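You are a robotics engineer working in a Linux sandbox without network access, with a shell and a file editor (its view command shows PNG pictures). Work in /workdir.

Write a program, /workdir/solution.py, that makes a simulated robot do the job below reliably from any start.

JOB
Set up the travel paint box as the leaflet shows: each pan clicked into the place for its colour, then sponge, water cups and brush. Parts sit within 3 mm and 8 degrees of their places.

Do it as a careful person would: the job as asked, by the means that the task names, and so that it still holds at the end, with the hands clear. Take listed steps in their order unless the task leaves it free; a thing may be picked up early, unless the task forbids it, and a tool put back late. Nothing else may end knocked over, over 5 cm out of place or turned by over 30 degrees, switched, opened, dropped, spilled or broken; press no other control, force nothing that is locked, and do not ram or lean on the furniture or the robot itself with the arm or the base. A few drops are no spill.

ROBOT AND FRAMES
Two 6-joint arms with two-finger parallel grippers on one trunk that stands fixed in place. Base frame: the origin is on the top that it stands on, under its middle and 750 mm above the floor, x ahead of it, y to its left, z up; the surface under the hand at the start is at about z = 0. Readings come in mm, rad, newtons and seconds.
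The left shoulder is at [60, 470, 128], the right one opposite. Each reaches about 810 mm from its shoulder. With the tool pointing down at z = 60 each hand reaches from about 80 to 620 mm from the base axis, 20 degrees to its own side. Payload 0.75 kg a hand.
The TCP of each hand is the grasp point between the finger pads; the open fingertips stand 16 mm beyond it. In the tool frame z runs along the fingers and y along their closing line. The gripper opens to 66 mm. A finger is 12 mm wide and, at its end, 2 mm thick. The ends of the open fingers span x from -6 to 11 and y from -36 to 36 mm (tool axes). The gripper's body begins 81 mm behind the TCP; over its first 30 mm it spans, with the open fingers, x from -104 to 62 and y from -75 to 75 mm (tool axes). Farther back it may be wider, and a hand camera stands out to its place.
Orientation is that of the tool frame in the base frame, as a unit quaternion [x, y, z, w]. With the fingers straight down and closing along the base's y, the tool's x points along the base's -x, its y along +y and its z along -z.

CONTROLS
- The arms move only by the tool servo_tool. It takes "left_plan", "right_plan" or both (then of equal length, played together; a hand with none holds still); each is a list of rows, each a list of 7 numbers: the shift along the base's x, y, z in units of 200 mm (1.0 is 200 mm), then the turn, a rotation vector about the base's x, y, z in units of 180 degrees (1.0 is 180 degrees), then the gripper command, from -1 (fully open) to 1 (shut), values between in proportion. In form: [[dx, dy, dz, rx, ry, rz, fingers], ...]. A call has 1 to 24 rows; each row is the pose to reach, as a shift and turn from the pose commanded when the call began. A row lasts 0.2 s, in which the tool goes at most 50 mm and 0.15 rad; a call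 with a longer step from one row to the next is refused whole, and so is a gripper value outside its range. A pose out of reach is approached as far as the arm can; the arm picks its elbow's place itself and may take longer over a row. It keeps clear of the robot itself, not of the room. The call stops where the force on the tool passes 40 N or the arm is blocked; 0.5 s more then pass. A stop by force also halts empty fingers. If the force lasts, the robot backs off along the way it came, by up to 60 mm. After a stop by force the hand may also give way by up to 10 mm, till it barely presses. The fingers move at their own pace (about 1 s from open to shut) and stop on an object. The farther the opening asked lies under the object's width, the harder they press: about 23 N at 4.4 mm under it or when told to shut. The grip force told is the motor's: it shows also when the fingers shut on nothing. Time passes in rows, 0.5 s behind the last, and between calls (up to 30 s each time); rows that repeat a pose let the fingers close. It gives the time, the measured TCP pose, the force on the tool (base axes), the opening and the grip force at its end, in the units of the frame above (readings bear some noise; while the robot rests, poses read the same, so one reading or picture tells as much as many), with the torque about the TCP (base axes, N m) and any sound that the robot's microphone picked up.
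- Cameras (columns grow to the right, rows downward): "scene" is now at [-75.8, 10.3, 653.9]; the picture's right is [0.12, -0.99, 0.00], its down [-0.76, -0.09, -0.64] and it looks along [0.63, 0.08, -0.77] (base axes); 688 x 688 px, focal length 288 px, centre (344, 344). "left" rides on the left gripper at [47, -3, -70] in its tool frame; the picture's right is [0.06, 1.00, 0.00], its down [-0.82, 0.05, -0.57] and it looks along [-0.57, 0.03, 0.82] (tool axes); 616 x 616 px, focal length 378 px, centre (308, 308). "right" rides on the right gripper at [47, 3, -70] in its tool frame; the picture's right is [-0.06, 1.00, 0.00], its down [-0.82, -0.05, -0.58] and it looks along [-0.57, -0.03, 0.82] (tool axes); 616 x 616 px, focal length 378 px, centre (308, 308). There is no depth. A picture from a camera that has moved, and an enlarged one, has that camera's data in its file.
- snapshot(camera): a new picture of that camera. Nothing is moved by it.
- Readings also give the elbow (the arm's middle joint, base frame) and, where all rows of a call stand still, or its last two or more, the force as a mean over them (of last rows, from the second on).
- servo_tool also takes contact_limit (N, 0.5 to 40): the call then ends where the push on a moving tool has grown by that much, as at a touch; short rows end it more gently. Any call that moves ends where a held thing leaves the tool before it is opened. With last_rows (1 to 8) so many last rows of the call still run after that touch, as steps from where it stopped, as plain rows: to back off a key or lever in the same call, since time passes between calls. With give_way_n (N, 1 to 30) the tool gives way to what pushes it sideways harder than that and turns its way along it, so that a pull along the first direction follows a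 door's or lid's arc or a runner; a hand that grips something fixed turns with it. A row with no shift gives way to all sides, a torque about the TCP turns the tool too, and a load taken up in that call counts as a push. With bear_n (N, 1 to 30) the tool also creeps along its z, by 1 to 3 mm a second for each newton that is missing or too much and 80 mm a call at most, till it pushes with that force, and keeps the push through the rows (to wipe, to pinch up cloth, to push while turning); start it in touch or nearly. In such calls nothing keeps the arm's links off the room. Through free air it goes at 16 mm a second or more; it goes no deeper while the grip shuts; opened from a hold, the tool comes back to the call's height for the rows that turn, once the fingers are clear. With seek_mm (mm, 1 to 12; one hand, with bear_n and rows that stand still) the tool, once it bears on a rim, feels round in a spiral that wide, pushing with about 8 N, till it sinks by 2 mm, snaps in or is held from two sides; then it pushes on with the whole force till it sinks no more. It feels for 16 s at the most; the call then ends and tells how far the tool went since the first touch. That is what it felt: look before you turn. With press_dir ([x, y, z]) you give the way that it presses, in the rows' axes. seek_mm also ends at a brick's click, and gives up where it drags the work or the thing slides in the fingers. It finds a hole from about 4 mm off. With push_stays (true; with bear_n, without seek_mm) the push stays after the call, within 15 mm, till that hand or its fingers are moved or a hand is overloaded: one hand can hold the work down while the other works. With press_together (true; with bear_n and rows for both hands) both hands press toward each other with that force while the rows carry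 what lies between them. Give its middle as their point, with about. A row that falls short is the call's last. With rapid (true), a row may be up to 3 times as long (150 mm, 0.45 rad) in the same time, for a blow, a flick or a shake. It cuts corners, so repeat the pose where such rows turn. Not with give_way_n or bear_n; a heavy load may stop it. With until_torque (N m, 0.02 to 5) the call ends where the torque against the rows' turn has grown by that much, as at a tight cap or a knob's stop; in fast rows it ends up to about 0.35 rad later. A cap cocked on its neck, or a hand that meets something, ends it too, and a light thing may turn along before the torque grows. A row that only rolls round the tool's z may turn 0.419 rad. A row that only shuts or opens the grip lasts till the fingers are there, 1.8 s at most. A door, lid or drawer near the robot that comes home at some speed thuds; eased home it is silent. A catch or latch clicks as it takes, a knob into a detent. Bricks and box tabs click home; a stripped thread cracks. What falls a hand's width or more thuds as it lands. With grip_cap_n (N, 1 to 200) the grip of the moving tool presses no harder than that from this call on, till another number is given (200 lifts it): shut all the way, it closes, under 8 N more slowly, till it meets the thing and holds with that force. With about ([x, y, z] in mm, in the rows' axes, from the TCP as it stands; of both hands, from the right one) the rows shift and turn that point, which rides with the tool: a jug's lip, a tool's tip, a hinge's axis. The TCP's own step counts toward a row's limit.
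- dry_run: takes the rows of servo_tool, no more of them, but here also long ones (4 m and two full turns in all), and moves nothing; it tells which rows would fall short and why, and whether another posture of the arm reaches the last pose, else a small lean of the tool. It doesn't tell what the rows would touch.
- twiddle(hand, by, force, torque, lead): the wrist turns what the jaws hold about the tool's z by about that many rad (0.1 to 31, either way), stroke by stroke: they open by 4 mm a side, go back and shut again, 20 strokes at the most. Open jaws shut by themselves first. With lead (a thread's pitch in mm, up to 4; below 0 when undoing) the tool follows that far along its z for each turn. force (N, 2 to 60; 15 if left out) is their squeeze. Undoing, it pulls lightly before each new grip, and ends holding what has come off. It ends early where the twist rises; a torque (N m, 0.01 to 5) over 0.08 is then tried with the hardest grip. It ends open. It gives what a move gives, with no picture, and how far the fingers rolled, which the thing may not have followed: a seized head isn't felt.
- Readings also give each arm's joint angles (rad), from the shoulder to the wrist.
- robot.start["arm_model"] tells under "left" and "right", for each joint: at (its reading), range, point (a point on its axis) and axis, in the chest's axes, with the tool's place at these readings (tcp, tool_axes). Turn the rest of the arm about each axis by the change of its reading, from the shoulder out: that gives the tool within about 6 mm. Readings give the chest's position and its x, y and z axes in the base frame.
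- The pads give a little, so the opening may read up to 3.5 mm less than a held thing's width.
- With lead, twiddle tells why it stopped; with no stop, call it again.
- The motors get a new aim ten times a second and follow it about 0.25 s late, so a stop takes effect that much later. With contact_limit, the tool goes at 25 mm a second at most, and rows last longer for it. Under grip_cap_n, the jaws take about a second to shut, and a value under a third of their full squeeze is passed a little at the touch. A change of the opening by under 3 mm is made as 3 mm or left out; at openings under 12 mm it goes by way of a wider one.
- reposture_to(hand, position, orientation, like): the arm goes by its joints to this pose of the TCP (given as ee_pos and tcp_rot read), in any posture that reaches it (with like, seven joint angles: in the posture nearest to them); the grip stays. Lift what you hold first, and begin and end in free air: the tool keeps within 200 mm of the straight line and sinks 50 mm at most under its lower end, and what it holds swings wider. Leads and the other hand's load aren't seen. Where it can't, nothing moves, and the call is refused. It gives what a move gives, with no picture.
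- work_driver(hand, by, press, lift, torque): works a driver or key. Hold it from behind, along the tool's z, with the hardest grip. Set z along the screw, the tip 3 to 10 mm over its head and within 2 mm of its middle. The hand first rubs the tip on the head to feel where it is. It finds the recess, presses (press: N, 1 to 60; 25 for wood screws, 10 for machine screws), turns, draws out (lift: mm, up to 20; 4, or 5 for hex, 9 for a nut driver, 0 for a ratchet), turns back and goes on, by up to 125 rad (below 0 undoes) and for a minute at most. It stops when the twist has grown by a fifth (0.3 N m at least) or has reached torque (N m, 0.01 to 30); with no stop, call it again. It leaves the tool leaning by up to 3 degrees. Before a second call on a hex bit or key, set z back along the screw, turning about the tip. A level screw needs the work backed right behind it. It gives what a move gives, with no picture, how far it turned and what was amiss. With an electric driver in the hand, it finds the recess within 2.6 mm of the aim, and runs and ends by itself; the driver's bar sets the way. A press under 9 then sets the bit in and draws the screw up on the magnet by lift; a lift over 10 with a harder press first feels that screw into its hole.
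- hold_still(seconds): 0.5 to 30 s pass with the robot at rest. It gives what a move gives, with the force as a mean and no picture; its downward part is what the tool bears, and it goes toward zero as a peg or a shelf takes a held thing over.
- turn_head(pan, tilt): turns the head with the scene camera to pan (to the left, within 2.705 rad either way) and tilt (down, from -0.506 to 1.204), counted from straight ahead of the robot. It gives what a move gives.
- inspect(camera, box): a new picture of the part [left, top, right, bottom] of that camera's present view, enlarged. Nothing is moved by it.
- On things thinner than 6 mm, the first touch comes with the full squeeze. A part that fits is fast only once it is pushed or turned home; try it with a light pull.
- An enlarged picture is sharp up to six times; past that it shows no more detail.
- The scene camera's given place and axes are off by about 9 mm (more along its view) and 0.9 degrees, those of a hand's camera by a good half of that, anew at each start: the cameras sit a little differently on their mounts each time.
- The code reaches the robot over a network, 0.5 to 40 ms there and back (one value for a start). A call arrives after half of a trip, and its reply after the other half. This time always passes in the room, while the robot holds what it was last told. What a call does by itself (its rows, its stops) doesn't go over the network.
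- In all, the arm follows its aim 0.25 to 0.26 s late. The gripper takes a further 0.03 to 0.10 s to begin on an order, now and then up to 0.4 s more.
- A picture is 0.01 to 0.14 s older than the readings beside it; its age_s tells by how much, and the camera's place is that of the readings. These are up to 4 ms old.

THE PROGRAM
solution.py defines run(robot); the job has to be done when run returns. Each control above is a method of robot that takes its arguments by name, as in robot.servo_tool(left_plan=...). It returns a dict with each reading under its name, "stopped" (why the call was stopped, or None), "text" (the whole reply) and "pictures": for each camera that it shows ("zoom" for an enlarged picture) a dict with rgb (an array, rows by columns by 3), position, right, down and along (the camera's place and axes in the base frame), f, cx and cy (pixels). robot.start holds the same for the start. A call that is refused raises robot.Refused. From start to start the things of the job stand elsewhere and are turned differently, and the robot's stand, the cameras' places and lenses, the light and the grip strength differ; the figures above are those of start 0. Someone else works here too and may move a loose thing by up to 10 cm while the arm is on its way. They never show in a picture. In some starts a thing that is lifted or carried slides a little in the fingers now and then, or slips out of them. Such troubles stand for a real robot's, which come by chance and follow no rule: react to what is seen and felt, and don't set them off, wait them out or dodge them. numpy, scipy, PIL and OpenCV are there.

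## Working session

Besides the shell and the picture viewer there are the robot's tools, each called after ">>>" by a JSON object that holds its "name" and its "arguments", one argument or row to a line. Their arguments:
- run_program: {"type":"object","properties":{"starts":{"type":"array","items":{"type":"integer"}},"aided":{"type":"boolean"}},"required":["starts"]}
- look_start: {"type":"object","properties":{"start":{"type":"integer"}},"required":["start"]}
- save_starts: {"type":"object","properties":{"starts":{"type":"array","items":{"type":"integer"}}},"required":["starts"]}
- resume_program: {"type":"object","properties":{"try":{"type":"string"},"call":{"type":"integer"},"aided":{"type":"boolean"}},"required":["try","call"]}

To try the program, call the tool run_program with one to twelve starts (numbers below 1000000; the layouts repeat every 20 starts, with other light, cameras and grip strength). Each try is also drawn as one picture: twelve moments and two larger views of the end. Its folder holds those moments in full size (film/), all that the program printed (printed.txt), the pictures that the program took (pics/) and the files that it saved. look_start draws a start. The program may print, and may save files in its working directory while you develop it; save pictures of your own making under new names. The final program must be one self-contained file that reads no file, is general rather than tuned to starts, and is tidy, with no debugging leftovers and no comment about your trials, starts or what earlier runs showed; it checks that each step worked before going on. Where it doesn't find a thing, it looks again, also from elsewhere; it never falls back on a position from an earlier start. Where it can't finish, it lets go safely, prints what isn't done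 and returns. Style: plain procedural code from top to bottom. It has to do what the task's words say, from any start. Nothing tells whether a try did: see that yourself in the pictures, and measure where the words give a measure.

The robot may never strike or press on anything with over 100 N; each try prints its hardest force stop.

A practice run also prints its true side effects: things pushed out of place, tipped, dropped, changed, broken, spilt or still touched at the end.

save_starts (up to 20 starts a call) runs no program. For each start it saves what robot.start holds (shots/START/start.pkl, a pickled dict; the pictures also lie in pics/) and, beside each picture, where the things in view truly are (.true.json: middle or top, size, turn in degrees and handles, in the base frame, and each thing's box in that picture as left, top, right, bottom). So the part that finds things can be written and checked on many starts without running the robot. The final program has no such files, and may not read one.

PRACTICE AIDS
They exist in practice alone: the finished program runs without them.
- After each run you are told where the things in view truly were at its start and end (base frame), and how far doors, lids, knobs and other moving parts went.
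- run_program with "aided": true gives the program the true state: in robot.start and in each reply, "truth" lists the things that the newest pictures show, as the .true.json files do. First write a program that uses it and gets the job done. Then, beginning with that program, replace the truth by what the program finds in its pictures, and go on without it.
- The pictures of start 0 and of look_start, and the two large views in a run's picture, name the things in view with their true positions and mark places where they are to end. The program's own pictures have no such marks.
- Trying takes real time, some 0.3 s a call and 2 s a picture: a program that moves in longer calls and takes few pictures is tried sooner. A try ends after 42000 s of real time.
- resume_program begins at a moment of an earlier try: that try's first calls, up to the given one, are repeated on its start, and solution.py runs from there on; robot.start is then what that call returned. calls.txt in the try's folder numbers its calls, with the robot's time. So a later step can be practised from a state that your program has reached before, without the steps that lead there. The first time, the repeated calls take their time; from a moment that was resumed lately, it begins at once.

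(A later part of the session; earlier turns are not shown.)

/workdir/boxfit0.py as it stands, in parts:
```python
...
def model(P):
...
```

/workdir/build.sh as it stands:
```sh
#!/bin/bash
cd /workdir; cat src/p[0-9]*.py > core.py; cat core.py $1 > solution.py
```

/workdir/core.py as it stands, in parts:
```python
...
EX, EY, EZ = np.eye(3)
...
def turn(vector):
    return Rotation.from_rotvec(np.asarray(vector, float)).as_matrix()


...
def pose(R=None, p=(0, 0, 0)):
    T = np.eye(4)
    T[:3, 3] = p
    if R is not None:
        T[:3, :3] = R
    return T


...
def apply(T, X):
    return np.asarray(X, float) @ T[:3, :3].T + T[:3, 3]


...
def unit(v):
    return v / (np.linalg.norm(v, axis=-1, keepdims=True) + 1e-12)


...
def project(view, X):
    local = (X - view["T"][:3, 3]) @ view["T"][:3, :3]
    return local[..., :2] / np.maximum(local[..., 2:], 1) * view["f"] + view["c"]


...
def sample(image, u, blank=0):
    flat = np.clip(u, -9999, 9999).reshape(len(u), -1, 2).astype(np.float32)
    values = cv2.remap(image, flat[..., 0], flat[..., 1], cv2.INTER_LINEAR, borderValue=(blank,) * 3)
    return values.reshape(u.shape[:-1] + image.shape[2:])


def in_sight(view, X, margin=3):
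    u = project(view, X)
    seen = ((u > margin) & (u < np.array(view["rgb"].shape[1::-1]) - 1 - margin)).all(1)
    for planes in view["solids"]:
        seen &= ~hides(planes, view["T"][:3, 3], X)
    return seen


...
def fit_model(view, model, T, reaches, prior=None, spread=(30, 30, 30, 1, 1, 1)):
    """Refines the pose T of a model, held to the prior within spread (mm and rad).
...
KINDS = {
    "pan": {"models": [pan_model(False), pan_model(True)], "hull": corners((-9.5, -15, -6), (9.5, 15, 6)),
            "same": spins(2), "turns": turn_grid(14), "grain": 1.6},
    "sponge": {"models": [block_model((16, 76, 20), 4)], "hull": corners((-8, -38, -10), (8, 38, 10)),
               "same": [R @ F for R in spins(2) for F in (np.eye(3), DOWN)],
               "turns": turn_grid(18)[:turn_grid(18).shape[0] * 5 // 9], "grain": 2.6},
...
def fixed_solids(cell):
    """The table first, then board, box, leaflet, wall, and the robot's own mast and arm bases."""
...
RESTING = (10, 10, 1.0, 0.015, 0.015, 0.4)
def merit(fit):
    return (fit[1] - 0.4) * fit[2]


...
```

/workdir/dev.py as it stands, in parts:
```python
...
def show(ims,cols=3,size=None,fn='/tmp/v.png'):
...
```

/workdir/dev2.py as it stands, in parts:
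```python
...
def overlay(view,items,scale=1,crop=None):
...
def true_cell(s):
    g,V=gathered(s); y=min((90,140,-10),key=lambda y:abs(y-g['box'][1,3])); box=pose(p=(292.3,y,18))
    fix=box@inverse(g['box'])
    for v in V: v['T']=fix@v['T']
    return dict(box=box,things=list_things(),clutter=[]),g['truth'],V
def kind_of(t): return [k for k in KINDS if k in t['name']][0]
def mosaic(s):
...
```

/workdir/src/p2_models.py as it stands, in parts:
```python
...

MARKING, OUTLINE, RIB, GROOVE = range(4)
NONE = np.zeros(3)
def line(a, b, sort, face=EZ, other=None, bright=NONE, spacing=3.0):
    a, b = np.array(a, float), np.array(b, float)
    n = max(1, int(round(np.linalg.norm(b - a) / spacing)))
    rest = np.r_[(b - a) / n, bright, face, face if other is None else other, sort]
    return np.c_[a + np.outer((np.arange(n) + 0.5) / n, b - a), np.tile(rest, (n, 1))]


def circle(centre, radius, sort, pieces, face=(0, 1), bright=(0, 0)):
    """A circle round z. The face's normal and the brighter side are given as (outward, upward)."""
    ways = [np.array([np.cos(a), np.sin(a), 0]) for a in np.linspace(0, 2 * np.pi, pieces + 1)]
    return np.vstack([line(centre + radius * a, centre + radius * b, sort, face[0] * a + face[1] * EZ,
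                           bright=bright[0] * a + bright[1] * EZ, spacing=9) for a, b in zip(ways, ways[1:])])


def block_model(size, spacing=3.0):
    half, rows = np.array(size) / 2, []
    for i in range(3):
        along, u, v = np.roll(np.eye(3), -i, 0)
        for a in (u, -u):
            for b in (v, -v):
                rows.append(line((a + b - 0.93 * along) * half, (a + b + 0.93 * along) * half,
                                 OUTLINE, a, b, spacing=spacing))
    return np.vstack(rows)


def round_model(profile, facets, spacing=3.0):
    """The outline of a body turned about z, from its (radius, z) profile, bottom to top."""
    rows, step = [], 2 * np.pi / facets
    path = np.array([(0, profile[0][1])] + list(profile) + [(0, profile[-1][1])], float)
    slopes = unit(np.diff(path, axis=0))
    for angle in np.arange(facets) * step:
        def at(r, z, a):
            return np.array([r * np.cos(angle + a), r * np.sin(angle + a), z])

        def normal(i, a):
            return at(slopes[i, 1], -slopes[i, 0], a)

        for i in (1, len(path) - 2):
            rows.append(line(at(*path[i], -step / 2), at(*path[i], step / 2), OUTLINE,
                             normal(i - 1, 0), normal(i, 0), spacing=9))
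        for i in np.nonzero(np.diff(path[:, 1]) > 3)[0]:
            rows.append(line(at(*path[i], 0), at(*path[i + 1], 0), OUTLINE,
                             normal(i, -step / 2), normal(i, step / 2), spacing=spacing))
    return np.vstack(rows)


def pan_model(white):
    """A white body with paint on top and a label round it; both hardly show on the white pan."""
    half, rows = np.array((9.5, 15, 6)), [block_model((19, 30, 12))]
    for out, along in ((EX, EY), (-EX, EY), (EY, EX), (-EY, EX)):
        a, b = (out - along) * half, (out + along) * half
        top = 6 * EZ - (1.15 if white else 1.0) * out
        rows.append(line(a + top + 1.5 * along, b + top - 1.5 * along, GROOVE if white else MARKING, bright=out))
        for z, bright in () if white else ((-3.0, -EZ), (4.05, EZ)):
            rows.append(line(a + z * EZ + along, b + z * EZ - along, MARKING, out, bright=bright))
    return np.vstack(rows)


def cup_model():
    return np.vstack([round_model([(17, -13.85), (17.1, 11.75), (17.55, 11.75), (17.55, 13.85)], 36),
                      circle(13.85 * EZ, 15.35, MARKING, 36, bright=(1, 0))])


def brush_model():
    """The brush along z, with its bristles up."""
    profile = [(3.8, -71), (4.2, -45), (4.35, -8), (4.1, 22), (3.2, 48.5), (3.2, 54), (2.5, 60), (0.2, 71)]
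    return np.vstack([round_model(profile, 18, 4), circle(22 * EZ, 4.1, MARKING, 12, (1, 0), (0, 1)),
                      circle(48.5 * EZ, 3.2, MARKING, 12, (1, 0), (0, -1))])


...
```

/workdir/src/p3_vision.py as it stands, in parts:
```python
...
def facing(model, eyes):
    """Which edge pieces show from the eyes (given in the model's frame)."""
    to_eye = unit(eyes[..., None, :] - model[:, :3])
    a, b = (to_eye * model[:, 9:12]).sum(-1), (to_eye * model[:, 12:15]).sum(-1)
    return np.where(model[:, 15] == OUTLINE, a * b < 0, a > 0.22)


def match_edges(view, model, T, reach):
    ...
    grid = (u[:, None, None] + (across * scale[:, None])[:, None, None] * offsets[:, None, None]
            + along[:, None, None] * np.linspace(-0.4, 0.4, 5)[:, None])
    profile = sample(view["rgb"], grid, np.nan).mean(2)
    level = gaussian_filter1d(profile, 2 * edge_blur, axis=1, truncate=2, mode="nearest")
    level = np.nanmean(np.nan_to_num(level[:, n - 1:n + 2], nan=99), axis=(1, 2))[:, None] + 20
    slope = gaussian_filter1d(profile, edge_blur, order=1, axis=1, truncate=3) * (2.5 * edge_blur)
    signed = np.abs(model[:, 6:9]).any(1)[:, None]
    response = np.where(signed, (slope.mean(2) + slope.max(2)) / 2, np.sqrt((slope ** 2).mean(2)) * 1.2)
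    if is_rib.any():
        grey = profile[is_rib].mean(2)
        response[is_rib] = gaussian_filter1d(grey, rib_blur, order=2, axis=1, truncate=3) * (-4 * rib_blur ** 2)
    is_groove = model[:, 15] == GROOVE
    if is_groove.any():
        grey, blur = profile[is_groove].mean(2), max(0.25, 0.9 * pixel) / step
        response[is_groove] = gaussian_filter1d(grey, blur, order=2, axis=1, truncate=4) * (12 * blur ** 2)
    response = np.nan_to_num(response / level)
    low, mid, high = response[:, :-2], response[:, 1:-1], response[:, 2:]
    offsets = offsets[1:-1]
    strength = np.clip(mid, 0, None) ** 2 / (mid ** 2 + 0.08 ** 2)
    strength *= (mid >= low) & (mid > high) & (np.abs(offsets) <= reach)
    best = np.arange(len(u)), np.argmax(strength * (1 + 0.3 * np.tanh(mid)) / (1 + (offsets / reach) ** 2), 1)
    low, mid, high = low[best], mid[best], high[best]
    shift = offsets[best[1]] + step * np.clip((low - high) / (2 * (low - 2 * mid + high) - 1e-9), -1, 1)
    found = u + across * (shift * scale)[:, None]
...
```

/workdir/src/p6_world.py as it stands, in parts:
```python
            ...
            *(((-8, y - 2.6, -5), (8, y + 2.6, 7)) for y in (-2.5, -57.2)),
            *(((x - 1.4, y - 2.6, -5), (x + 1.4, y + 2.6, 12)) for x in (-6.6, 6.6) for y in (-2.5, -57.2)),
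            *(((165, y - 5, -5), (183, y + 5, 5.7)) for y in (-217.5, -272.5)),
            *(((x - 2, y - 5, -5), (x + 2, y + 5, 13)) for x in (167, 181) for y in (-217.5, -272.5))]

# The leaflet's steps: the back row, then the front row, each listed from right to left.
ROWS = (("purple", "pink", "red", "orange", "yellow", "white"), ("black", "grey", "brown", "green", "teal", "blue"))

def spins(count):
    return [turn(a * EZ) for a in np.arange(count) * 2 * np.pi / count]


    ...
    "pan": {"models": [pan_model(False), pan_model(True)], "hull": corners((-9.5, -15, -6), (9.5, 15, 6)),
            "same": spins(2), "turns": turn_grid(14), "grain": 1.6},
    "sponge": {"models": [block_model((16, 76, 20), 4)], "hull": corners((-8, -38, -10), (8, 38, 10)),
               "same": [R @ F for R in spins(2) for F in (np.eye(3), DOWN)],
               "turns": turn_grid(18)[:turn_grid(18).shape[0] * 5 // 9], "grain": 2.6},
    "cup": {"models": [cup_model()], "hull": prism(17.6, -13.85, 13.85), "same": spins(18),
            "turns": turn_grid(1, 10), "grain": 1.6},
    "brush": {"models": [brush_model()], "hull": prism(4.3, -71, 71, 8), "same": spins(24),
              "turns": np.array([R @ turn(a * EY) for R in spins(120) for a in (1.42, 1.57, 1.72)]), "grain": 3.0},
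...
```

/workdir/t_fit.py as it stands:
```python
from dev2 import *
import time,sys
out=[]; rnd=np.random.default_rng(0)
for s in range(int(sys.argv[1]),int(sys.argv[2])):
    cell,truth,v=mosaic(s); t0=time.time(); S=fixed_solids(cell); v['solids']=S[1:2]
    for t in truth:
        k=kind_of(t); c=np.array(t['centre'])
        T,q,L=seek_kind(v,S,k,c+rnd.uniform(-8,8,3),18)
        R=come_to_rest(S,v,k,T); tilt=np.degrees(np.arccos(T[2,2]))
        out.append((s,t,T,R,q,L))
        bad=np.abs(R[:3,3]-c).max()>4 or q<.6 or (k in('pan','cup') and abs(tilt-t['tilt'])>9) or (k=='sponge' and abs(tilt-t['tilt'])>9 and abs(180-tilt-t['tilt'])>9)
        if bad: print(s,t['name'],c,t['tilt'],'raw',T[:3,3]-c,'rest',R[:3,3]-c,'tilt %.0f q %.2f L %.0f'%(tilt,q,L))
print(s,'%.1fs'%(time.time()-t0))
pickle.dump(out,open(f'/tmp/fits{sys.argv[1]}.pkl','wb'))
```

View /tmp/v.png

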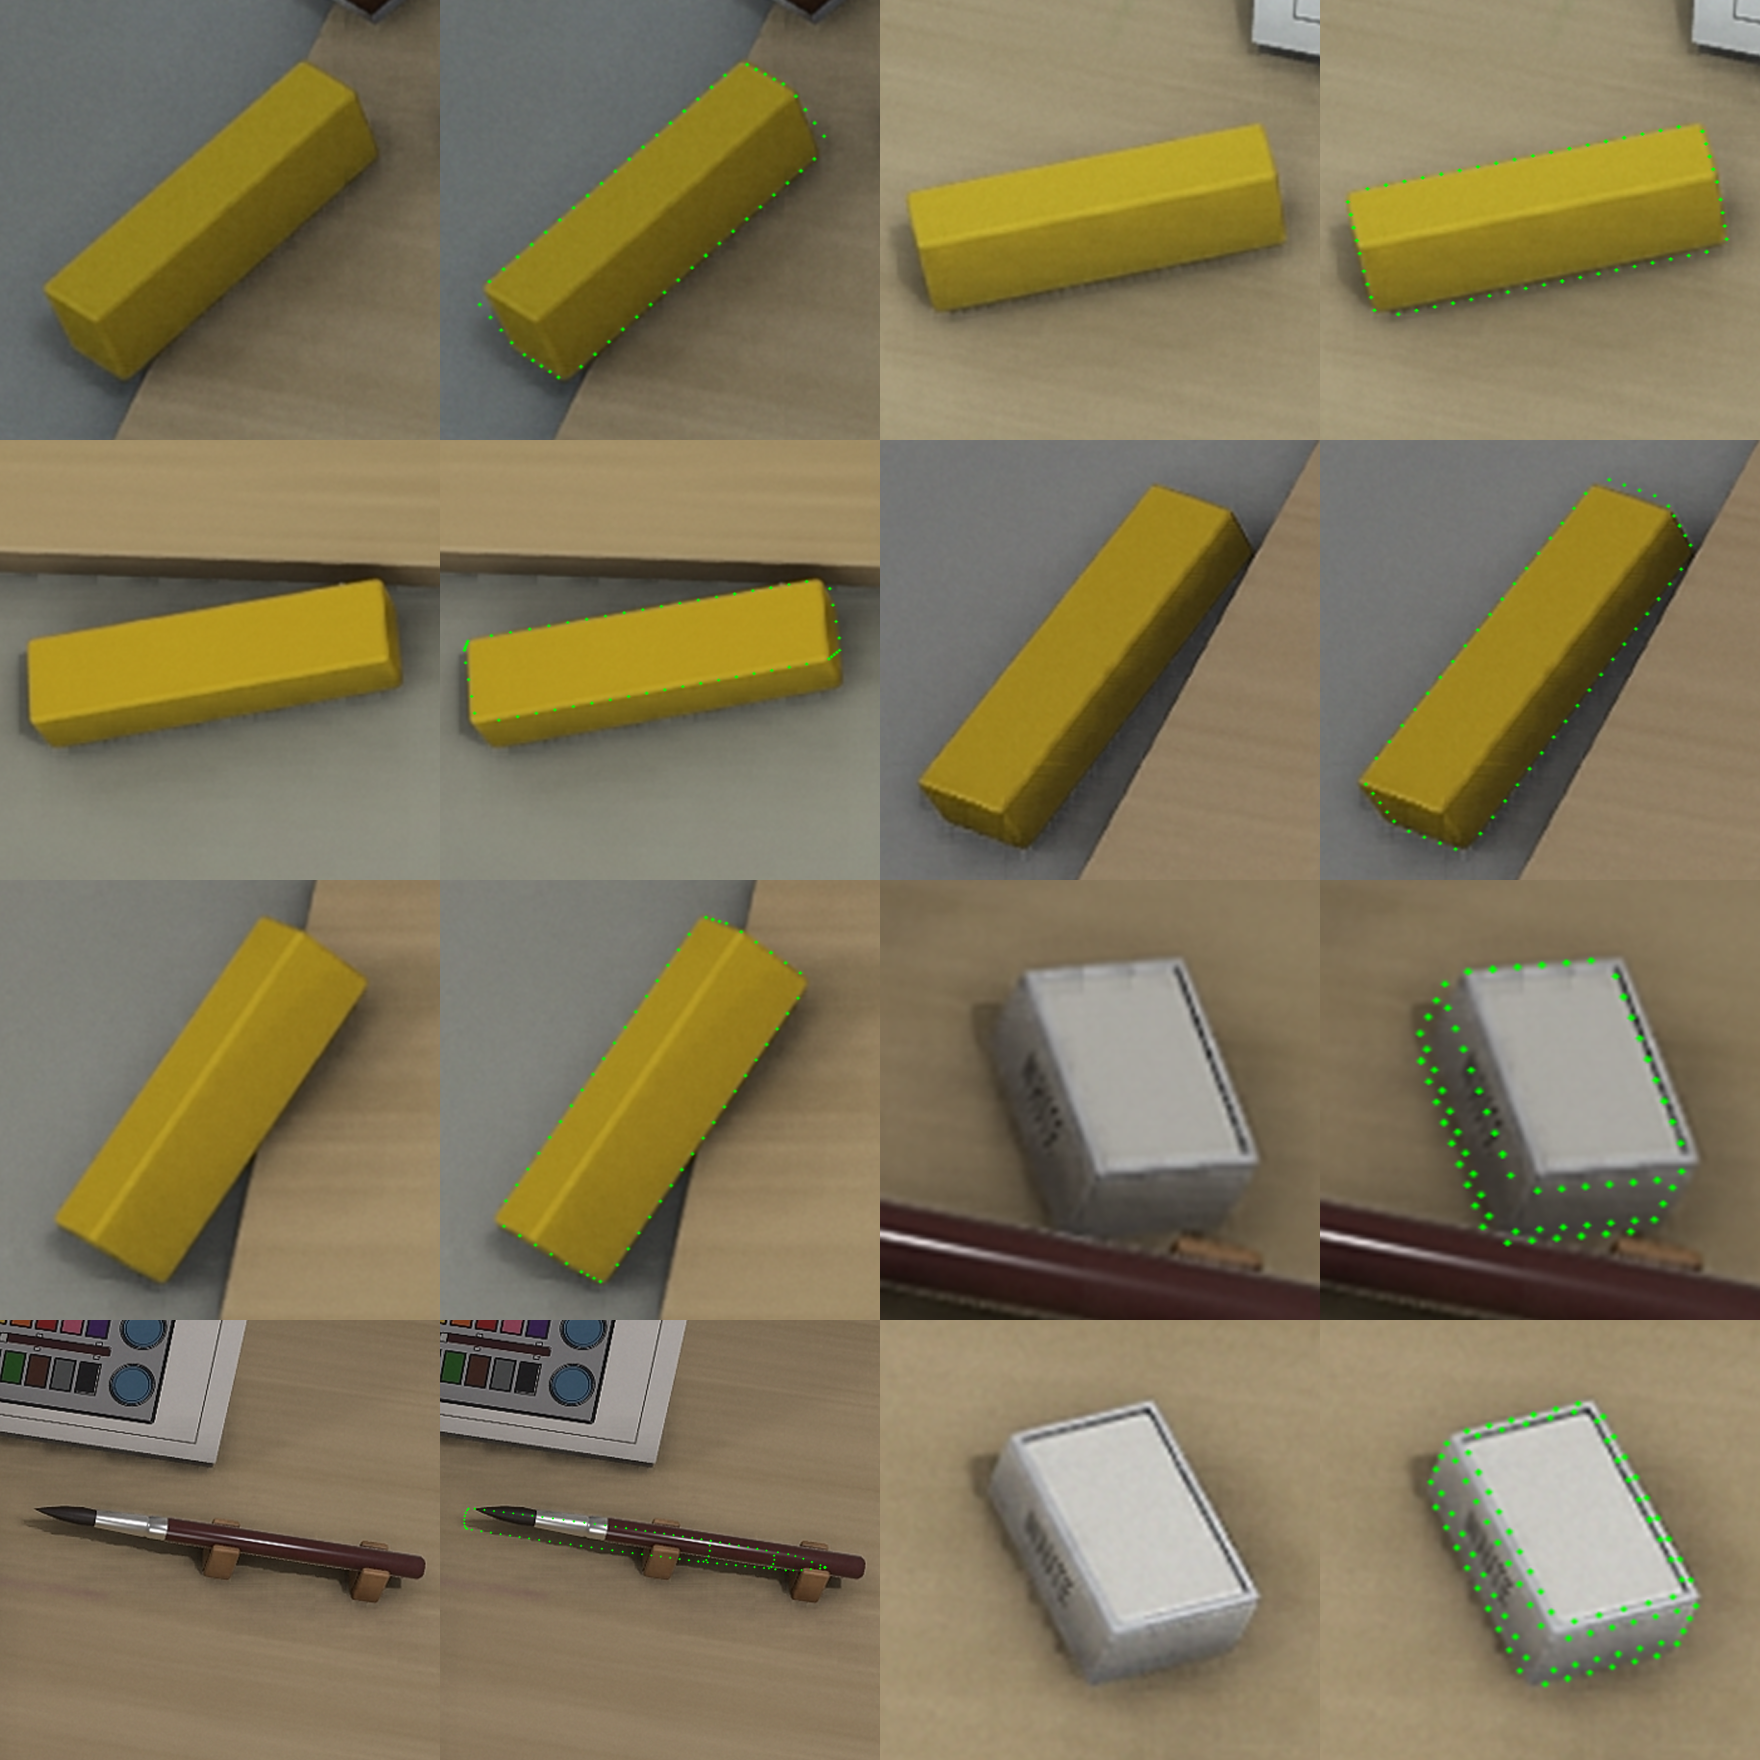

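```bash
cd /workdir && python3 - <<'E'
s=open('src/p2_models.py').read()
s=s.replace("MARKING, OUTLINE, RIB, GROOVE = range(4)","MARKING, OUTLINE, RIB, GROOVE, CREASE = range(5)")
s=s.replace('''def block_model(size, spacing=3.0):
    half, rows = np.array(size) / 2, []''','''def block_model(size, sort, spacing=3.0):
    half, rows = np.array(size) / 2, []''').replace("OUTLINE, a, b, spacing=spacing))","sort, a, b, spacing=spacing))")
a=s.index("def pan_model"); b=s.index("def cup_model")
s=s[:a]+'''def pan_model(white):
    """A white body with paint sunk into its top and a label round it; both hardly show on the white pan."""
    half = np.array((9.5, 15, 6))
    rows = [block_model(2 * half - 0.2, sort) for sort in ((OUTLINE, CREASE) if white else (OUTLINE,))]
    for out, along in ((EX, EY), (-EX, EY), (EY, EX), (-EY, EX)):
        a, b = (out - along) * half + 1.2 * along, (out + along) * half - 1.2 * along
        if white:
            rows.append(line(a + 5.6 * EZ - out, b + 5.6 * EZ - out, GROOVE, EZ, -out))
        else:
            rows.append(line(a + 6 * EZ - out, b + 6 * EZ - out, MARKING, bright=out))
            rows += [line(a + z * EZ, b + z * EZ, MARKING, out, bright=np.sign(z) * EZ) for z in (-3.0, 4.05)]
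    return np.vstack(rows)


def sponge_model():
    return np.vstack([block_model((15.5, 75.4, 19.5), sort, 4) for sort in (OUTLINE, CREASE)])


'''+s[b:]
s=s.replace('''    """The brush along z, with its bristles up."""''','''    """The brush along z, with its bristles up. But for its ferrule, it is darker than what lies behind."""''')
s=s.replace('''    return np.vstack([round_model(profile, 18, 4), circle(22''','''    outline = round_model(profile, 18, 4)
    dark = np.abs(outline[:, 2:3] - 35) > 13.5
    outline[:, 6:9] = dark * unit(outline[:, 9:12] + outline[:, 12:15])
    return np.vstack([outline, circle(22''')
open('src/p2_models.py','w').write(s)
s=open('src/p3_vision.py').read()
s=s.replace("a * b < 0, a > 0.22)","a * b < 0, np.minimum(a, b) > 0.22)")
a=s.index("    if is_rib.any():\n        grey"); b=s.index("    response = np.nan_to_num(response / level)")
s=s[:a]+'''    thin = max(0.25, 0.9 * pixel) / step
    for sort, blur, gain in ((RIB, rib_blur, -4), (GROOVE, thin, 12), (CREASE, 1.5 * thin, -10)):
        chosen = model[:, 15] == sort
        ridge = gaussian_filter1d(profile[chosen].mean(2), blur, order=2, axis=1, truncate=3.5) * (gain * blur ** 2)
        response[chosen] = np.maximum(ridge, 1.5 * response[chosen]) if sort == CREASE else ridge
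'''+s[b:]
open('src/p3_vision.py','w').write(s)
s=open('src/p6_world.py').read()
s=s.replace('''            *(((x - 1.4, y - 2.6, -5), (x + 1.4, y + 2.6, 12)) for x in (-6.6, 6.6) for y in (-2.5, -57.2)),
''','').replace('''for y in (-217.5, -272.5)),
            *(((x - 2, y - 5, -5), (x + 2, y + 5, 13)) for x in (167, 181) for y in (-217.5, -272.5))]
''','''for y in (-217.5, -272.5))]
PRONGS = [*(((-8, y - 2.6, -5), (8, y + 2.6, 12)) for y in (-2.5, -57.2)),
          *(((165, y - 5, -5), (183, y + 5, 13)) for y in (-217.5, -272.5))]
''').replace("[block_model((16, 76, 20), 4)]","[sponge_model()]")
open('src/p6_world.py','w').write(s)
E
sed -n 48,85p src/p3_vision.py; ./build.sh; export OMP_NUM_THREADS=1 OPENBLAS_NUM_THREADS=1; (python3 t_fit.py 20 30 > /tmp/o1 2>&1 & python3 t_fit.py 30 40 > /tmp/o2 2>&1; wait); cat /tmp/o1 /tmp/o2
```

```text
    to_eye = unit(eyes[..., None, :] - model[:, :3])
    a, b = (to_eye * model[:, 9:12]).sum(-1), (to_eye * model[:, 12:15]).sum(-1)
    return np.where(model[:, 15] == OUTLINE, a * b < 0, np.minimum(a, b) > 0.22)


def match_edges(view, model, T, reach):
    """Seeks each visible edge piece of the model within reach (mm) across itself.

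    Gives the pieces' places, the planes through the eye in which the picture shows them,
    how strongly it shows them (0 to 1), and their lengths as seen."""
    eye = view["T"][:3, 3]
    model = model[facing(model, apply(inverse(T), eye))]
    model = model[in_sight(view, apply(T, model[:, :3]))]
    X = apply(T, model[:, :3])
    if len(X) < 6:
        return X[:0], X[:0], np.zeros(0), np.zeros(0)
    u = project(view, X)
    scale = view["f"] / ((X - eye) @ view["T"][:3, 2])
    along = project(view, X + model[:, 3:6] @ T[:3, :3].T) - u
    across = unit(along[:, ::-1] * (1, -1))
    to_bright = ((project(view, X + model[:, 6:9] @ T[:3, :3].T) - u) * across).sum(1)
    across[to_bright < 0] *= -1
    pixel = 1 / np.median(scale)
    step = max(min(0.5 * pixel, 0.2), reach / 14)
    edge_blur, rib_blur = max(0.8 * pixel, 0.12 * reach) / step, max(0.8, pixel) / step
    is_rib = model[:, 15] == RIB
    n = int(reach / step + 3 * (rib_blur if is_rib.any() else edge_blur)) + 2
    offsets = np.arange(-n, n + 1) * step
    grid = (u[:, None, None] + (across * scale[:, None])[:, None, None] * offsets[:, None, None]
            + along[:, None, None] * np.linspace(-0.4, 0.4, 5)[:, None])
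    profile = sample(view["rgb"], grid, np.nan).mean(2)
    level = gaussian_filter1d(profile, 2 * edge_blur, axis=1, truncate=2, mode="nearest")
    level = np.nanmean(np.nan_to_num(level[:, n - 1:n + 2], nan=99), axis=(1, 2))[:, None] + 20
    slope = gaussian_filter1d(profile, edge_blur, order=1, axis=1, truncate=3) * (2.5 * edge_blur)
    signed = np.abs(model[:, 6:9]).any(1)[:, None]
    response = np.where(signed, (slope.mean(2) + slope.max(2)) / 2, np.sqrt((slope ** 2).mean(2)) * 1.2)
    thin = max(0.25, 0.9 * pixel) / step
    for sort, blur, gain in ((RIB, rib_blur, -4), (GROOVE, thin, 12), (CREASE, 1.5 * thin, -10)):
22 firm sponge block [367. 395.  23.] 0 raw [-0.19  1.32  0.2 ] rest [ 0.88  2.22 -1.23] tilt 76 q 0.82 L 218
23 white full pan [ 548. -150.   19.] 0 raw [ 0.47 -2.07  0.41] rest [ 0.82 -2.17  0.07] tilt 179 q 0.85 L 112
25 firm sponge block [452. 314.  23.] 0 raw [-6.18 -2.81  7.72] rest [ 0.75  0.8  -0.03] tilt 77 q 0.83 L 129
29 10.1s
31 white full pan [ 503. -167.   19.] 0 raw [ 0.8  -2.44  0.02] rest [ 0.8  -2.44  0.02] tilt 0 q 0.59 L 184
33 small water cup [ 327. -234.   21.] 31 raw [-8.51  0.88 12.41] rest [ 0.02 -4.03 -0.21] tilt 31 q 0.89 L 179
36 firm sponge block [333. 307.  20.] 25 raw [ 4.98  4.25 -5.89] rest [-2.54 -1.33  5.19] tilt 30 q 0.81 L 212
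39 10.1s
```

```bash
cd /workdir && cat > tmp_a.py <<'E'
from dev2 import *
ims=[]
F=pickle.load(open('/tmp/fits20.pkl','rb'))+pickle.load(open('/tmp/fits30.pkl','rb'))
A=np.array([np.r_[f[1]['centre'][0]-292,f[1]['centre'][1]-true_cell(f[0])[0]['box'][1,3] if 0 else f[1]['centre'][1]-{21:140,28:-10,29:-10,32:-10,34:-10,36:-10}.get(f[0],90),f[2][:3,3]-f[1]['centre'],f[4],f[5]] for f in F if 'pan' in f[1]['name'] and f[1]['tilt']==0])
X=np.c_[np.ones(len(A)),A[:,:2]/100]; c=np.linalg.lstsq(X,A[:,2:5],rcond=None)[0]; print(c,(A[:,2:5]-X@c).std(0))
for k in ('pan','white','cup','sponge','brush'):
    m=np.array([(f[4],f[5],(f[4]-.4)*f[5]) for f in F if k in f[1]['name'] and (k!='pan' or 'white' not in f[1]['name'])]); print(k,np.percentile(m,[0,5,50,100],axis=0).T)
for s,n in ((22,'sponge'),(25,'sponge'),(36,'sponge'),(23,'white')):
    cell,truth,v=mosaic(s); S=fixed_solids(cell)
    _,t,T,R,q,L=[f for f in F if f[0]==s and n in f[1]['name']][0]; k=kind_of(t); M=KINDS[k]['models'][-1]
    T0=pose(turn(np.radians(t['yaw'])*EZ),t['centre']); T0,q0,L0=fit_model(v,M,T0,(3,2,1,.6),spread=RESTING); print(s,q,L,'true',q0,L0,T0[:3,3]-t['centre'])
    for items in ([(M,T,(0,255,0))],[(M,T0,(255,0,0))]):
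        im=overlay(v,items,2,(np.array(t['centre']),{'sponge':50,'white':28,'brush':85}[n])); ims.append(cv2.resize(im,(440,440),interpolation=cv2.INTER_CUBIC))
show(ims,4)
E
python3 tmp_a.py
```

```text
[[-0.39 -0.83  0.22]
 [ 0.56  0.12 -0.05]
 [ 0.02  0.6   0.01]] [0.26 0.21 0.33]
pan [[  0.71   0.75   0.83   0.94]
 [115.32 156.66 236.04 283.49]
 [ 52.61  65.75  98.53 141.2 ]]
white [[  0.59   0.67   0.8    0.91]
 [110.69 112.27 176.13 194.03]
 [ 35.7   42.47  61.07  96.53]]
cup [[  0.61   0.65   0.69   0.91]
 [109.54 109.82 219.64 233.79]
 [ 43.26  49.45  61.61  97.37]]
sponge [[  0.66   0.67   0.82   0.93]
 [128.93 146.5  199.6  290.21]
 [ 55.78  57.68  76.93 126.42]]
brush [[  0.67   0.67   0.71   0.77]
 [306.94 307.16 312.94 318.53]
 [ 81.87  83.8   97.51 117.08]]
22 0.8151668001666206 217.9064575931896 true 0.7226647219043919 276.722084301803 [-0.23  0.86  0.11]
25 0.8326760863852004 128.92553485180972 true 0.619159494134986 260.17073697767745 [0.54 0.78 0.39]
36 0.8142301215519668 211.88097173347748 true 0.17106155092210215 258.69275816302786 [-0.45  0.06 -0.09]
23 0.8536152487160793 112.35310037106554 true 0.7779129737277068 129.35328581018285 [ 0.53 -2.07  0.31]
```

View /tmp/v.png

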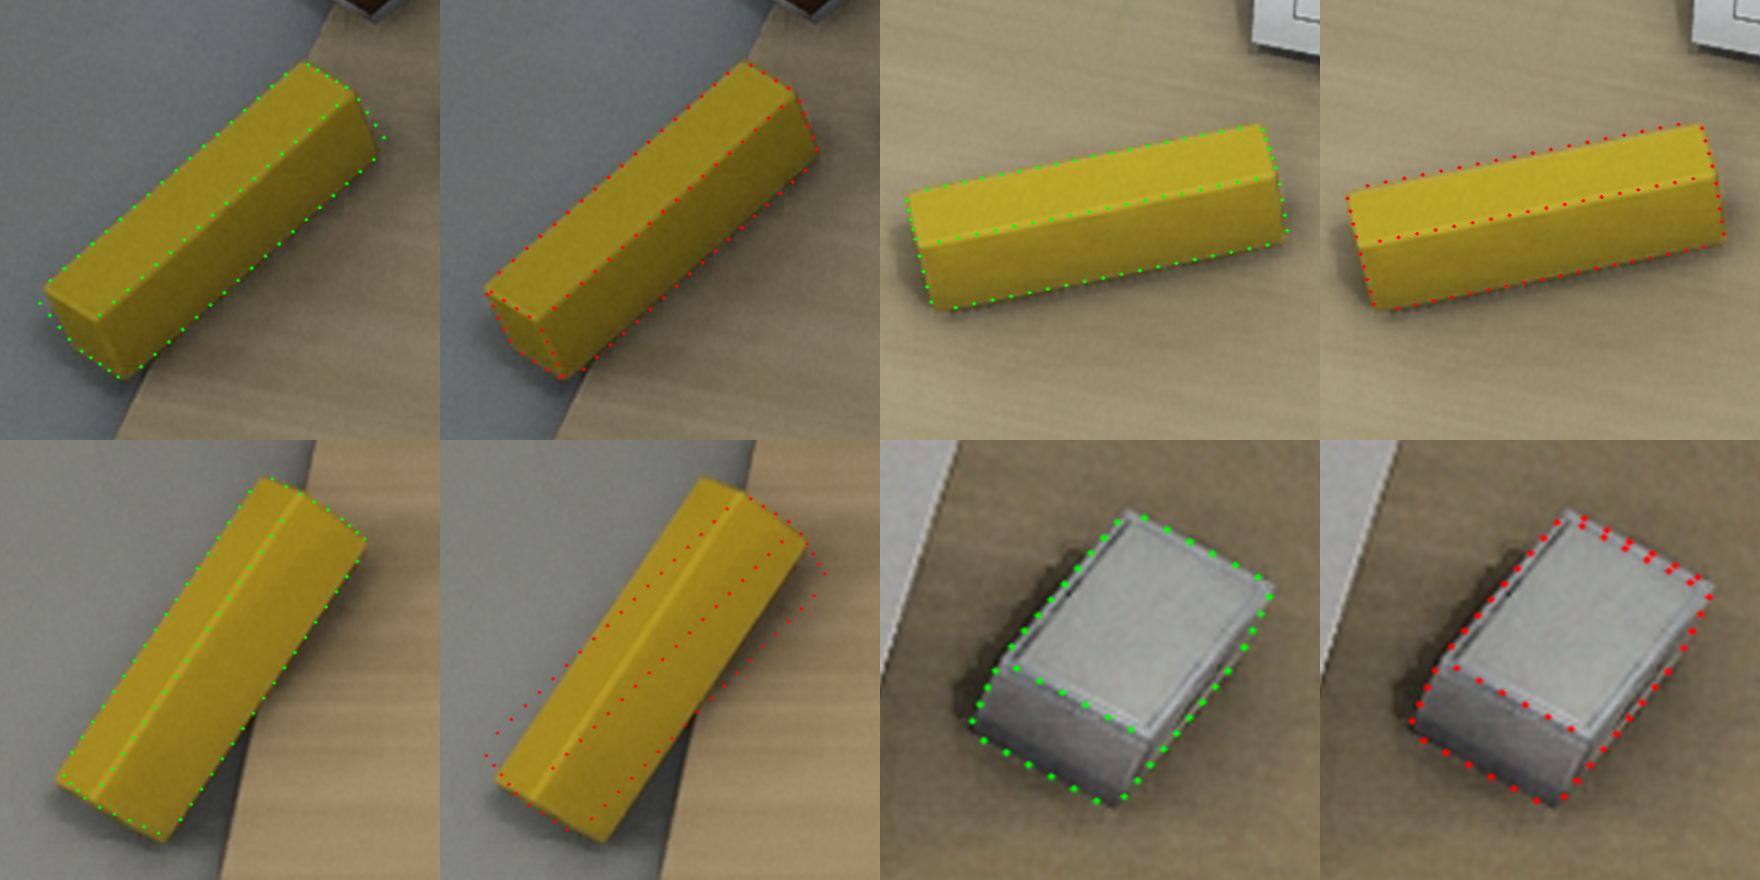

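```bash
cd /workdir && cat > tmp_a.py <<'E'
from dev2 import *
import core
cases={'sponge':[],'white':[]}
for s in range(20,40):
    cell,truth,v=mosaic(s)
    for t in truth:
        for n in cases:
            if n in t['name'] and t['tilt'] in (0,90) and not (n=='white' and t['tilt']):
                c=np.array(t['centre']); u=project(v,c).astype(int); lo=np.maximum(u-160,0)
                w=dict(v,rgb=v['rgb'][lo[1]:lo[1]+320,lo[0]:lo[0]+320].copy(),c=v['c']-lo)
                best=max((fit_model(w,KINDS[kind_of(t)]['models'][-1],pose(turn(np.radians(t['yaw']+a)*EZ)@turn(np.radians(t['tilt'])*EY),c+(0,.006*(c[1]-90),0)),(3,2,1,.6),spread=RESTING) for a in (0,90)),key=merit)
                cases[n].append((w,best[0]))
pickle.dump(cases,open('/tmp/cases.pkl','wb'))
def score(n,M): 
    f=[fit_model(w,M,T,(1.2,.7,.6),spread=RESTING) for w,T in cases[n]]
    return np.mean([merit(x) for x in f])
def descend(n,make,p,step):
    p=np.array(p,float); best=score(n,make(p)); print(n,best)
    for it in range(3):
        for i in range(len(p)):
            for d in (step,-step):
                while True:
                    q=p.copy(); q[i]+=d; sc=score(n,make(q))
                    if sc>best+.05: best,p=sc,q
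                    else: break
        print(n,best,p)
descend('sponge',lambda p:np.vstack([block_model(p[:3],OUTLINE,4),block_model(p[3:],CREASE,4)]),[15.5,75.4,19.5]*2,.2)
def white(p):
    half = np.array((9.5, 15, 6))
    rows = [block_model(p[:3], OUTLINE),block_model(p[3:6], CREASE)]
    for out, along in ((EX, EY), (-EX, EY), (EY, EX), (-EY, EX)):
        a, b = (out - along) * half + 1.2 * along, (out + along) * half - 1.2 * along
        rows.append(line(a + p[6] * EZ - p[7]*out, b + p[6] * EZ - p[7]*out, GROOVE, EZ, unit(p[8]*EZ-out)))
    return np.vstack(rows)
descend('white',white,[18.8,29.8,11.8]*2+[5.6,1,.45],.15)
E
python3 tmp_a.py
```

```text
sponge 78.72504963613704
sponge 96.50998168805494 [14.7 76.  19.3 15.5 75.4 19.5]
sponge 98.77264690337367 [14.9 76.  19.1 15.5 74.8 19.7]
sponge 99.09167065090264 [14.9 75.8 19.1 15.7 74.8 19.7]
white 71.20466252696968
white 84.86879865378052 [19.1  30.25 11.95 18.35 29.8  11.8   5.3   1.    0.75]
white 86.6693552982709 [19.1  30.1  11.95 18.5  29.8  11.5   5.3   1.15  0.75]
white 88.3163464292763 [18.95 30.1  11.8  18.5  29.65 11.5   5.45  1.15  0.75]
```

```bash
cd /workdir && python3 - <<'E'
s=open('src/p2_models.py').read()
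a=s.index("def block_model"); b=s.index("def round_model")
s=s[:a]+'''def block_model(size, sort, rounding=0.0, spacing=3.0):
    """The twelve edges of a block; a rounded edge is made of three."""
    half, rows = np.array(size) / 2, []
    bounds = np.linspace(0, np.pi / 2, 4 if rounding else 2)
    for i in range(3):
        along, u, v = np.roll(np.eye(3), -i, 0)
        for a, b in ((u, v), (u, -v), (-u, v), (-u, -v)):
            faces = np.outer(np.cos(bounds), a) + np.outer(np.sin(bounds), b)
            for face, other in zip(faces, faces[1:]):
                middle = (a + b) * (half - rounding) + rounding * unit(face + other)
                rows.append(line(middle - 0.93 * along * half, middle + 0.93 * along * half,
                                 sort, face, other, spacing=spacing))
    return np.vstack(rows)


'''+s[b:]
s=s.replace('''    rows = [block_model(2 * half - 0.2, sort) for sort in ((OUTLINE, CREASE) if white else (OUTLINE,))]
''','''    rows = [block_model((19, 30, 11.9), OUTLINE)] + white * [block_model((18.5, 29.6, 11.5), CREASE)]
''').replace("line(a + 5.6 * EZ - out, b + 5.6 * EZ - out, GROOVE, EZ, -out)","line(a + 5.45 * EZ - 1.15 * out, b + 5.45 * EZ - 1.15 * out, GROOVE, EZ, 0.6 * EZ - 0.8 * out)")
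s=s.replace("np.vstack([block_model((15.5, 75.4, 19.5), sort, 4) for sort in (OUTLINE, CREASE)])","np.vstack([block_model((16, 76, 20), OUTLINE, 1.8, 4), block_model((15.6, 75, 19.6), CREASE, 0, 4)])")
open('src/p2_models.py','w').write(s)
s=open('tmp_a.py').read()
s=s[:s.index("for s in range(20,40)")]+"cases=pickle.load(open('/tmp/cases.pkl','rb'))\n"+s[s.index("def score"):s.index("descend('sponge'")]
s+="descend('sponge',lambda p:np.vstack([block_model(p[:3],OUTLINE,p[6],4),block_model(p[3:6],CREASE,0,4)]),[16,76,20,15.6,75,19.6,1.8],.2)"
open('tmp_a.py','w').write(s)
E
./build.sh; python3 tmp_a.py;  export OMP_NUM_THREADS=1 OPENBLAS_NUM_THREADS=1; (python3 t_fit.py 20 30 > /tmp/o1 2>&1 & python3 t_fit.py 30 40 > /tmp/o2 2>&1; wait); cat /tmp/o1 /tmp/o2
```

```text
sponge 99.31370937352993
sponge 103.28656501732334 [16.2 76.6 20.  15.6 75.2 19.6  1.8]
sponge 103.28656501732334 [16.2 76.6 20.  15.6 75.2 19.6  1.8]
sponge 103.28656501732334 [16.2 76.6 20.  15.6 75.2 19.6  1.8]
29 9.0s
33 small water cup [ 327. -234.   21.] 31 raw [-8.51  0.88 12.41] rest [ 0.02 -4.03 -0.21] tilt 31 q 0.89 L 179
39 9.3s
```

```bash
cd /workdir && sed -i 's/block_model((16, 76, 20), OUTLINE, 1.8, 4), block_model((15.6, 75, 19.6)/block_model((16.1, 76.4, 20), OUTLINE, 1.8, 4), block_model((15.6, 75.2, 19.6)/' src/p2_models.py && cat >> src/p7_seeing.py <<'E'


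def white_of(cell, view):
    """The colour in which the view shows the bare inside of the box's lid."""
    X = apply(cell["box"], [(x, y, -2) for x in range(80, 180, 12) for y in range(-105, -64, 8)])
    return np.median(sample(view["rgb"], project(view, X)), 0)


def tint(rgb, white):
    """Colours as they are compared: logarithms, with their brightness weighing less."""
    logs = np.log(rgb / white + 0.06)
    return logs - 0.5 * logs.mean(-1, keepdims=True)


def tint_of(view, white, kind, T):
    """The tint of the coloured faces of a thing, less the shade on the steep ones."""
    patches = KINDS[kind]["patches"]
    X, normals = apply(T, patches[:, :3]), patches[:, 3:] @ T[:3, :3].T
    shown = np.clip((unit(view["T"][:3, 3] - X) * normals).sum(1) - 0.2, 1e-6, 1) * (1.1 + normals[:, 2]) ** 2
    shown *= in_sight(view, X) + 1e-6
    rgb = sample(view["rgb"], project(view, X)) / (0.62 + 0.38 * np.clip(normals[:, 2:], 0, 1))
    order = np.argsort(rgb, 0)
    middle = np.argmax(np.cumsum(shown[order], 0) > shown.sum() / 2, 0)
    return tint(np.take_along_axis(rgb, order, 0)[middle, range(3)], white)
E
python3 - <<'E'
s=open('src/p2_models.py').read()
s=s.replace('''def pan_model(''','''def patches(size, faces=(0, 1, 2, 3, 4, 5)):
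    """Points on faces of a block (+x, +y, +z, -x, -y, -z), each with its normal."""
    axes = np.vstack([np.eye(3), -np.eye(3)])
    return np.array([np.r_[(axes[i] + a * axes[i - 1] + b * axes[i - 2]) * size / 2, axes[i]]
                     for i in faces for a in (-0.3, 0.1, 0.5) for b in (-0.3, 0.1, 0.5)])


def pan_model(''')
open('src/p2_models.py','w').write(s)
s=open('src/p6_world.py').read()
s=s.replace('''"same": spins(2), "turns"''','''"patches": patches((19, 30, 12), range(5)), "same": spins(2), "turns"''')
s=s.replace('''               "same": [R @ F''','''               "patches": patches((16, 76, 20)), "same": [R @ F''')
s=s.replace('''"same": spins(18),''','''"patches": patches((34, 34, 26)), "same": spins(18),''')
s=s.replace('''"same": spins(24),''','''"patches": patches((4, 4, 36), (0, 1, 3, 4)), "same": spins(24),''')
open('src/p6_world.py','w').write(s)
E
./build.sh; cat > tmp_a.py <<'E'
from dev2 import *
F=pickle.load(open('/tmp/fits20.pkl','rb'))+pickle.load(open('/tmp/fits30.pkl','rb'))
C={}
for s in range(20,40):
    cell,truth,v=mosaic(s); w=white_of(cell,v); v['solids']=fixed_solids(cell)[1:2]
    for _,t,T,R,q,L in [f for f in F if f[0]==s]:
        C.setdefault(t['name'],[]).append((s,t['tilt'],tint_of(v,w,kind_of(t),T)))
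    for n,X in (('table',(100,-150,0)),('board',(540,cell['box'][1,3]+280,13))):
        C.setdefault(n,[]).append((s,0,tint(sample(v['rgb'],project(v,np.array([X],float)))[0],w)))
    print(w,end=' ')
print()
M={n:np.median([c[2] for c in L],0) for n,L in C.items()}
for n,L in C.items():
    A=np.array([c[2] for c in L]); d=np.linalg.norm(A-M[n],axis=1)
    P=[m for m in M if 'pan' in m and m!=n]; o=np.array([np.linalg.norm(A-M[m],axis=1) for m in P])
    i=np.argmax(d); rgb=np.exp(M[n]+M[n].mean())-.06
    print('%-20s'%n,rgb,'d med %.2f max %.2f'%(np.median(d),d.max()),L[i][:2],'margin %.2f'%(o.min(0)-d).min(),P[np.unravel_index(np.argmin(o-d),o.shape)[0]])
E
python3 tmp_a.py
```

```text
[117.57 129.86 140.3 ] [147.93 152.51 165.68] [132.24 139.22 150.04] [140.29 142.26 147.81] [165.52 167.92 171.38] [171.43 180.84 193.79] [176.55 179.31 183.15] [150.8  151.95 159.92] [170.18 168.79 163.35] [148.68 154.91 162.04] [154.59 150.32 151.25] [139.88 141.28 145.3 ] [184.61 191.24 199.86] [162.28 164.21 171.72] [150.88 156.52 168.53] [155.75 158.22 169.15] [169.41 169.6  171.63] [143.96 150.39 158.61] [173.26 176.9  182.88] [145.31 144.61 152.37] 
firm sponge block    [1.09 0.91 0.21] d med 0.03 max 0.10 (21, 18) margin 0.26 yellow full pan
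small water cup      [0.2  0.32 0.44] d med 0.07 max 0.82 (32, 29) margin -0.44 grey full pan
short travel brush   [0.59 0.44 0.41] d med 0.05 max 0.26 (39, 9) margin -0.04 brown full pan
white full pan       [1.22 1.2  1.12] d med 0.02 max 0.11 (38, 90) margin 0.29 grey full pan
yellow full pan      [1.18 0.96 0.12] d med 0.06 max 0.81 (20, 180) margin -0.22 orange full pan
orange full pan      [1.14 0.57 0.17] d med 0.08 max 0.99 (30, 90) margin -0.69 pink full pan
red full pan         [0.94 0.22 0.19] d med 0.08 max 0.97 (32, 90) margin -0.77 pink full pan
pink full pan        [1.16 0.61 0.77] d med 0.04 max 0.11 (25, 28) margin 0.33 white full pan
purple full pan      [0.5 0.3 0.7] d med 0.03 max 0.68 (33, 90) margin -0.42 white full pan
blue full pan        [0.22 0.39 0.85] d med 0.04 max 0.40 (24, 90) margin 0.01 purple full pan
teal full pan        [0.2  0.67 0.68] d med 0.05 max 0.77 (32, 90) margin -0.60 grey full pan
green full pan       [0.33 0.66 0.23] d med 0.04 max 0.93 (38, 180) margin -0.73 white full pan
brown full pan       [0.53 0.33 0.22] d med 0.04 max 0.78 (39, 90) margin -0.56 grey full pan
grey full pan        [0.63 0.64 0.64] d med 0.04 max 0.33 (24, 90) margin -0.14 white full pan
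black full pan       [0.24 0.23 0.23] d med 0.06 max 1.04 (33, 90) margin -0.82 white full pan
table                [0.92 0.93 0.88] d med 0.01 max 0.05 (29, 0) margin 0.16 white full pan
board                [0.96 0.84 0.63] d med 0.02 max 0.06 (36, 0) margin 0.25 grey full pan
```

```bash
cd /workdir && cat > tmp_b.py <<'E'
from dev2 import *
F=pickle.load(open('/tmp/fits20.pkl','rb'))+pickle.load(open('/tmp/fits30.pkl','rb'))
ims=[]
for s in range(20,40):
    L=[f for f in F if f[0]==s and (f[1]['tilt']>=90 and 'pan' in f[1]['name'] or 'cup' in f[1]['name'] and f[1]['tilt']>0)]
    if not L: continue
    cell,truth,v=mosaic(s)
    for _,t,T,R,q,L in L:
        im=cv2.resize(overlay(v,[],1,(T[:3,3],24)),(230,230),interpolation=cv2.INTER_CUBIC); cv2.putText(im,'%d %s'%(s,t['name'][:6]),(2,14),0,.5,(0,255,0)); ims.append(im)
show(ims,8)
E
python3 tmp_b.py
```

```text
(no output)
```

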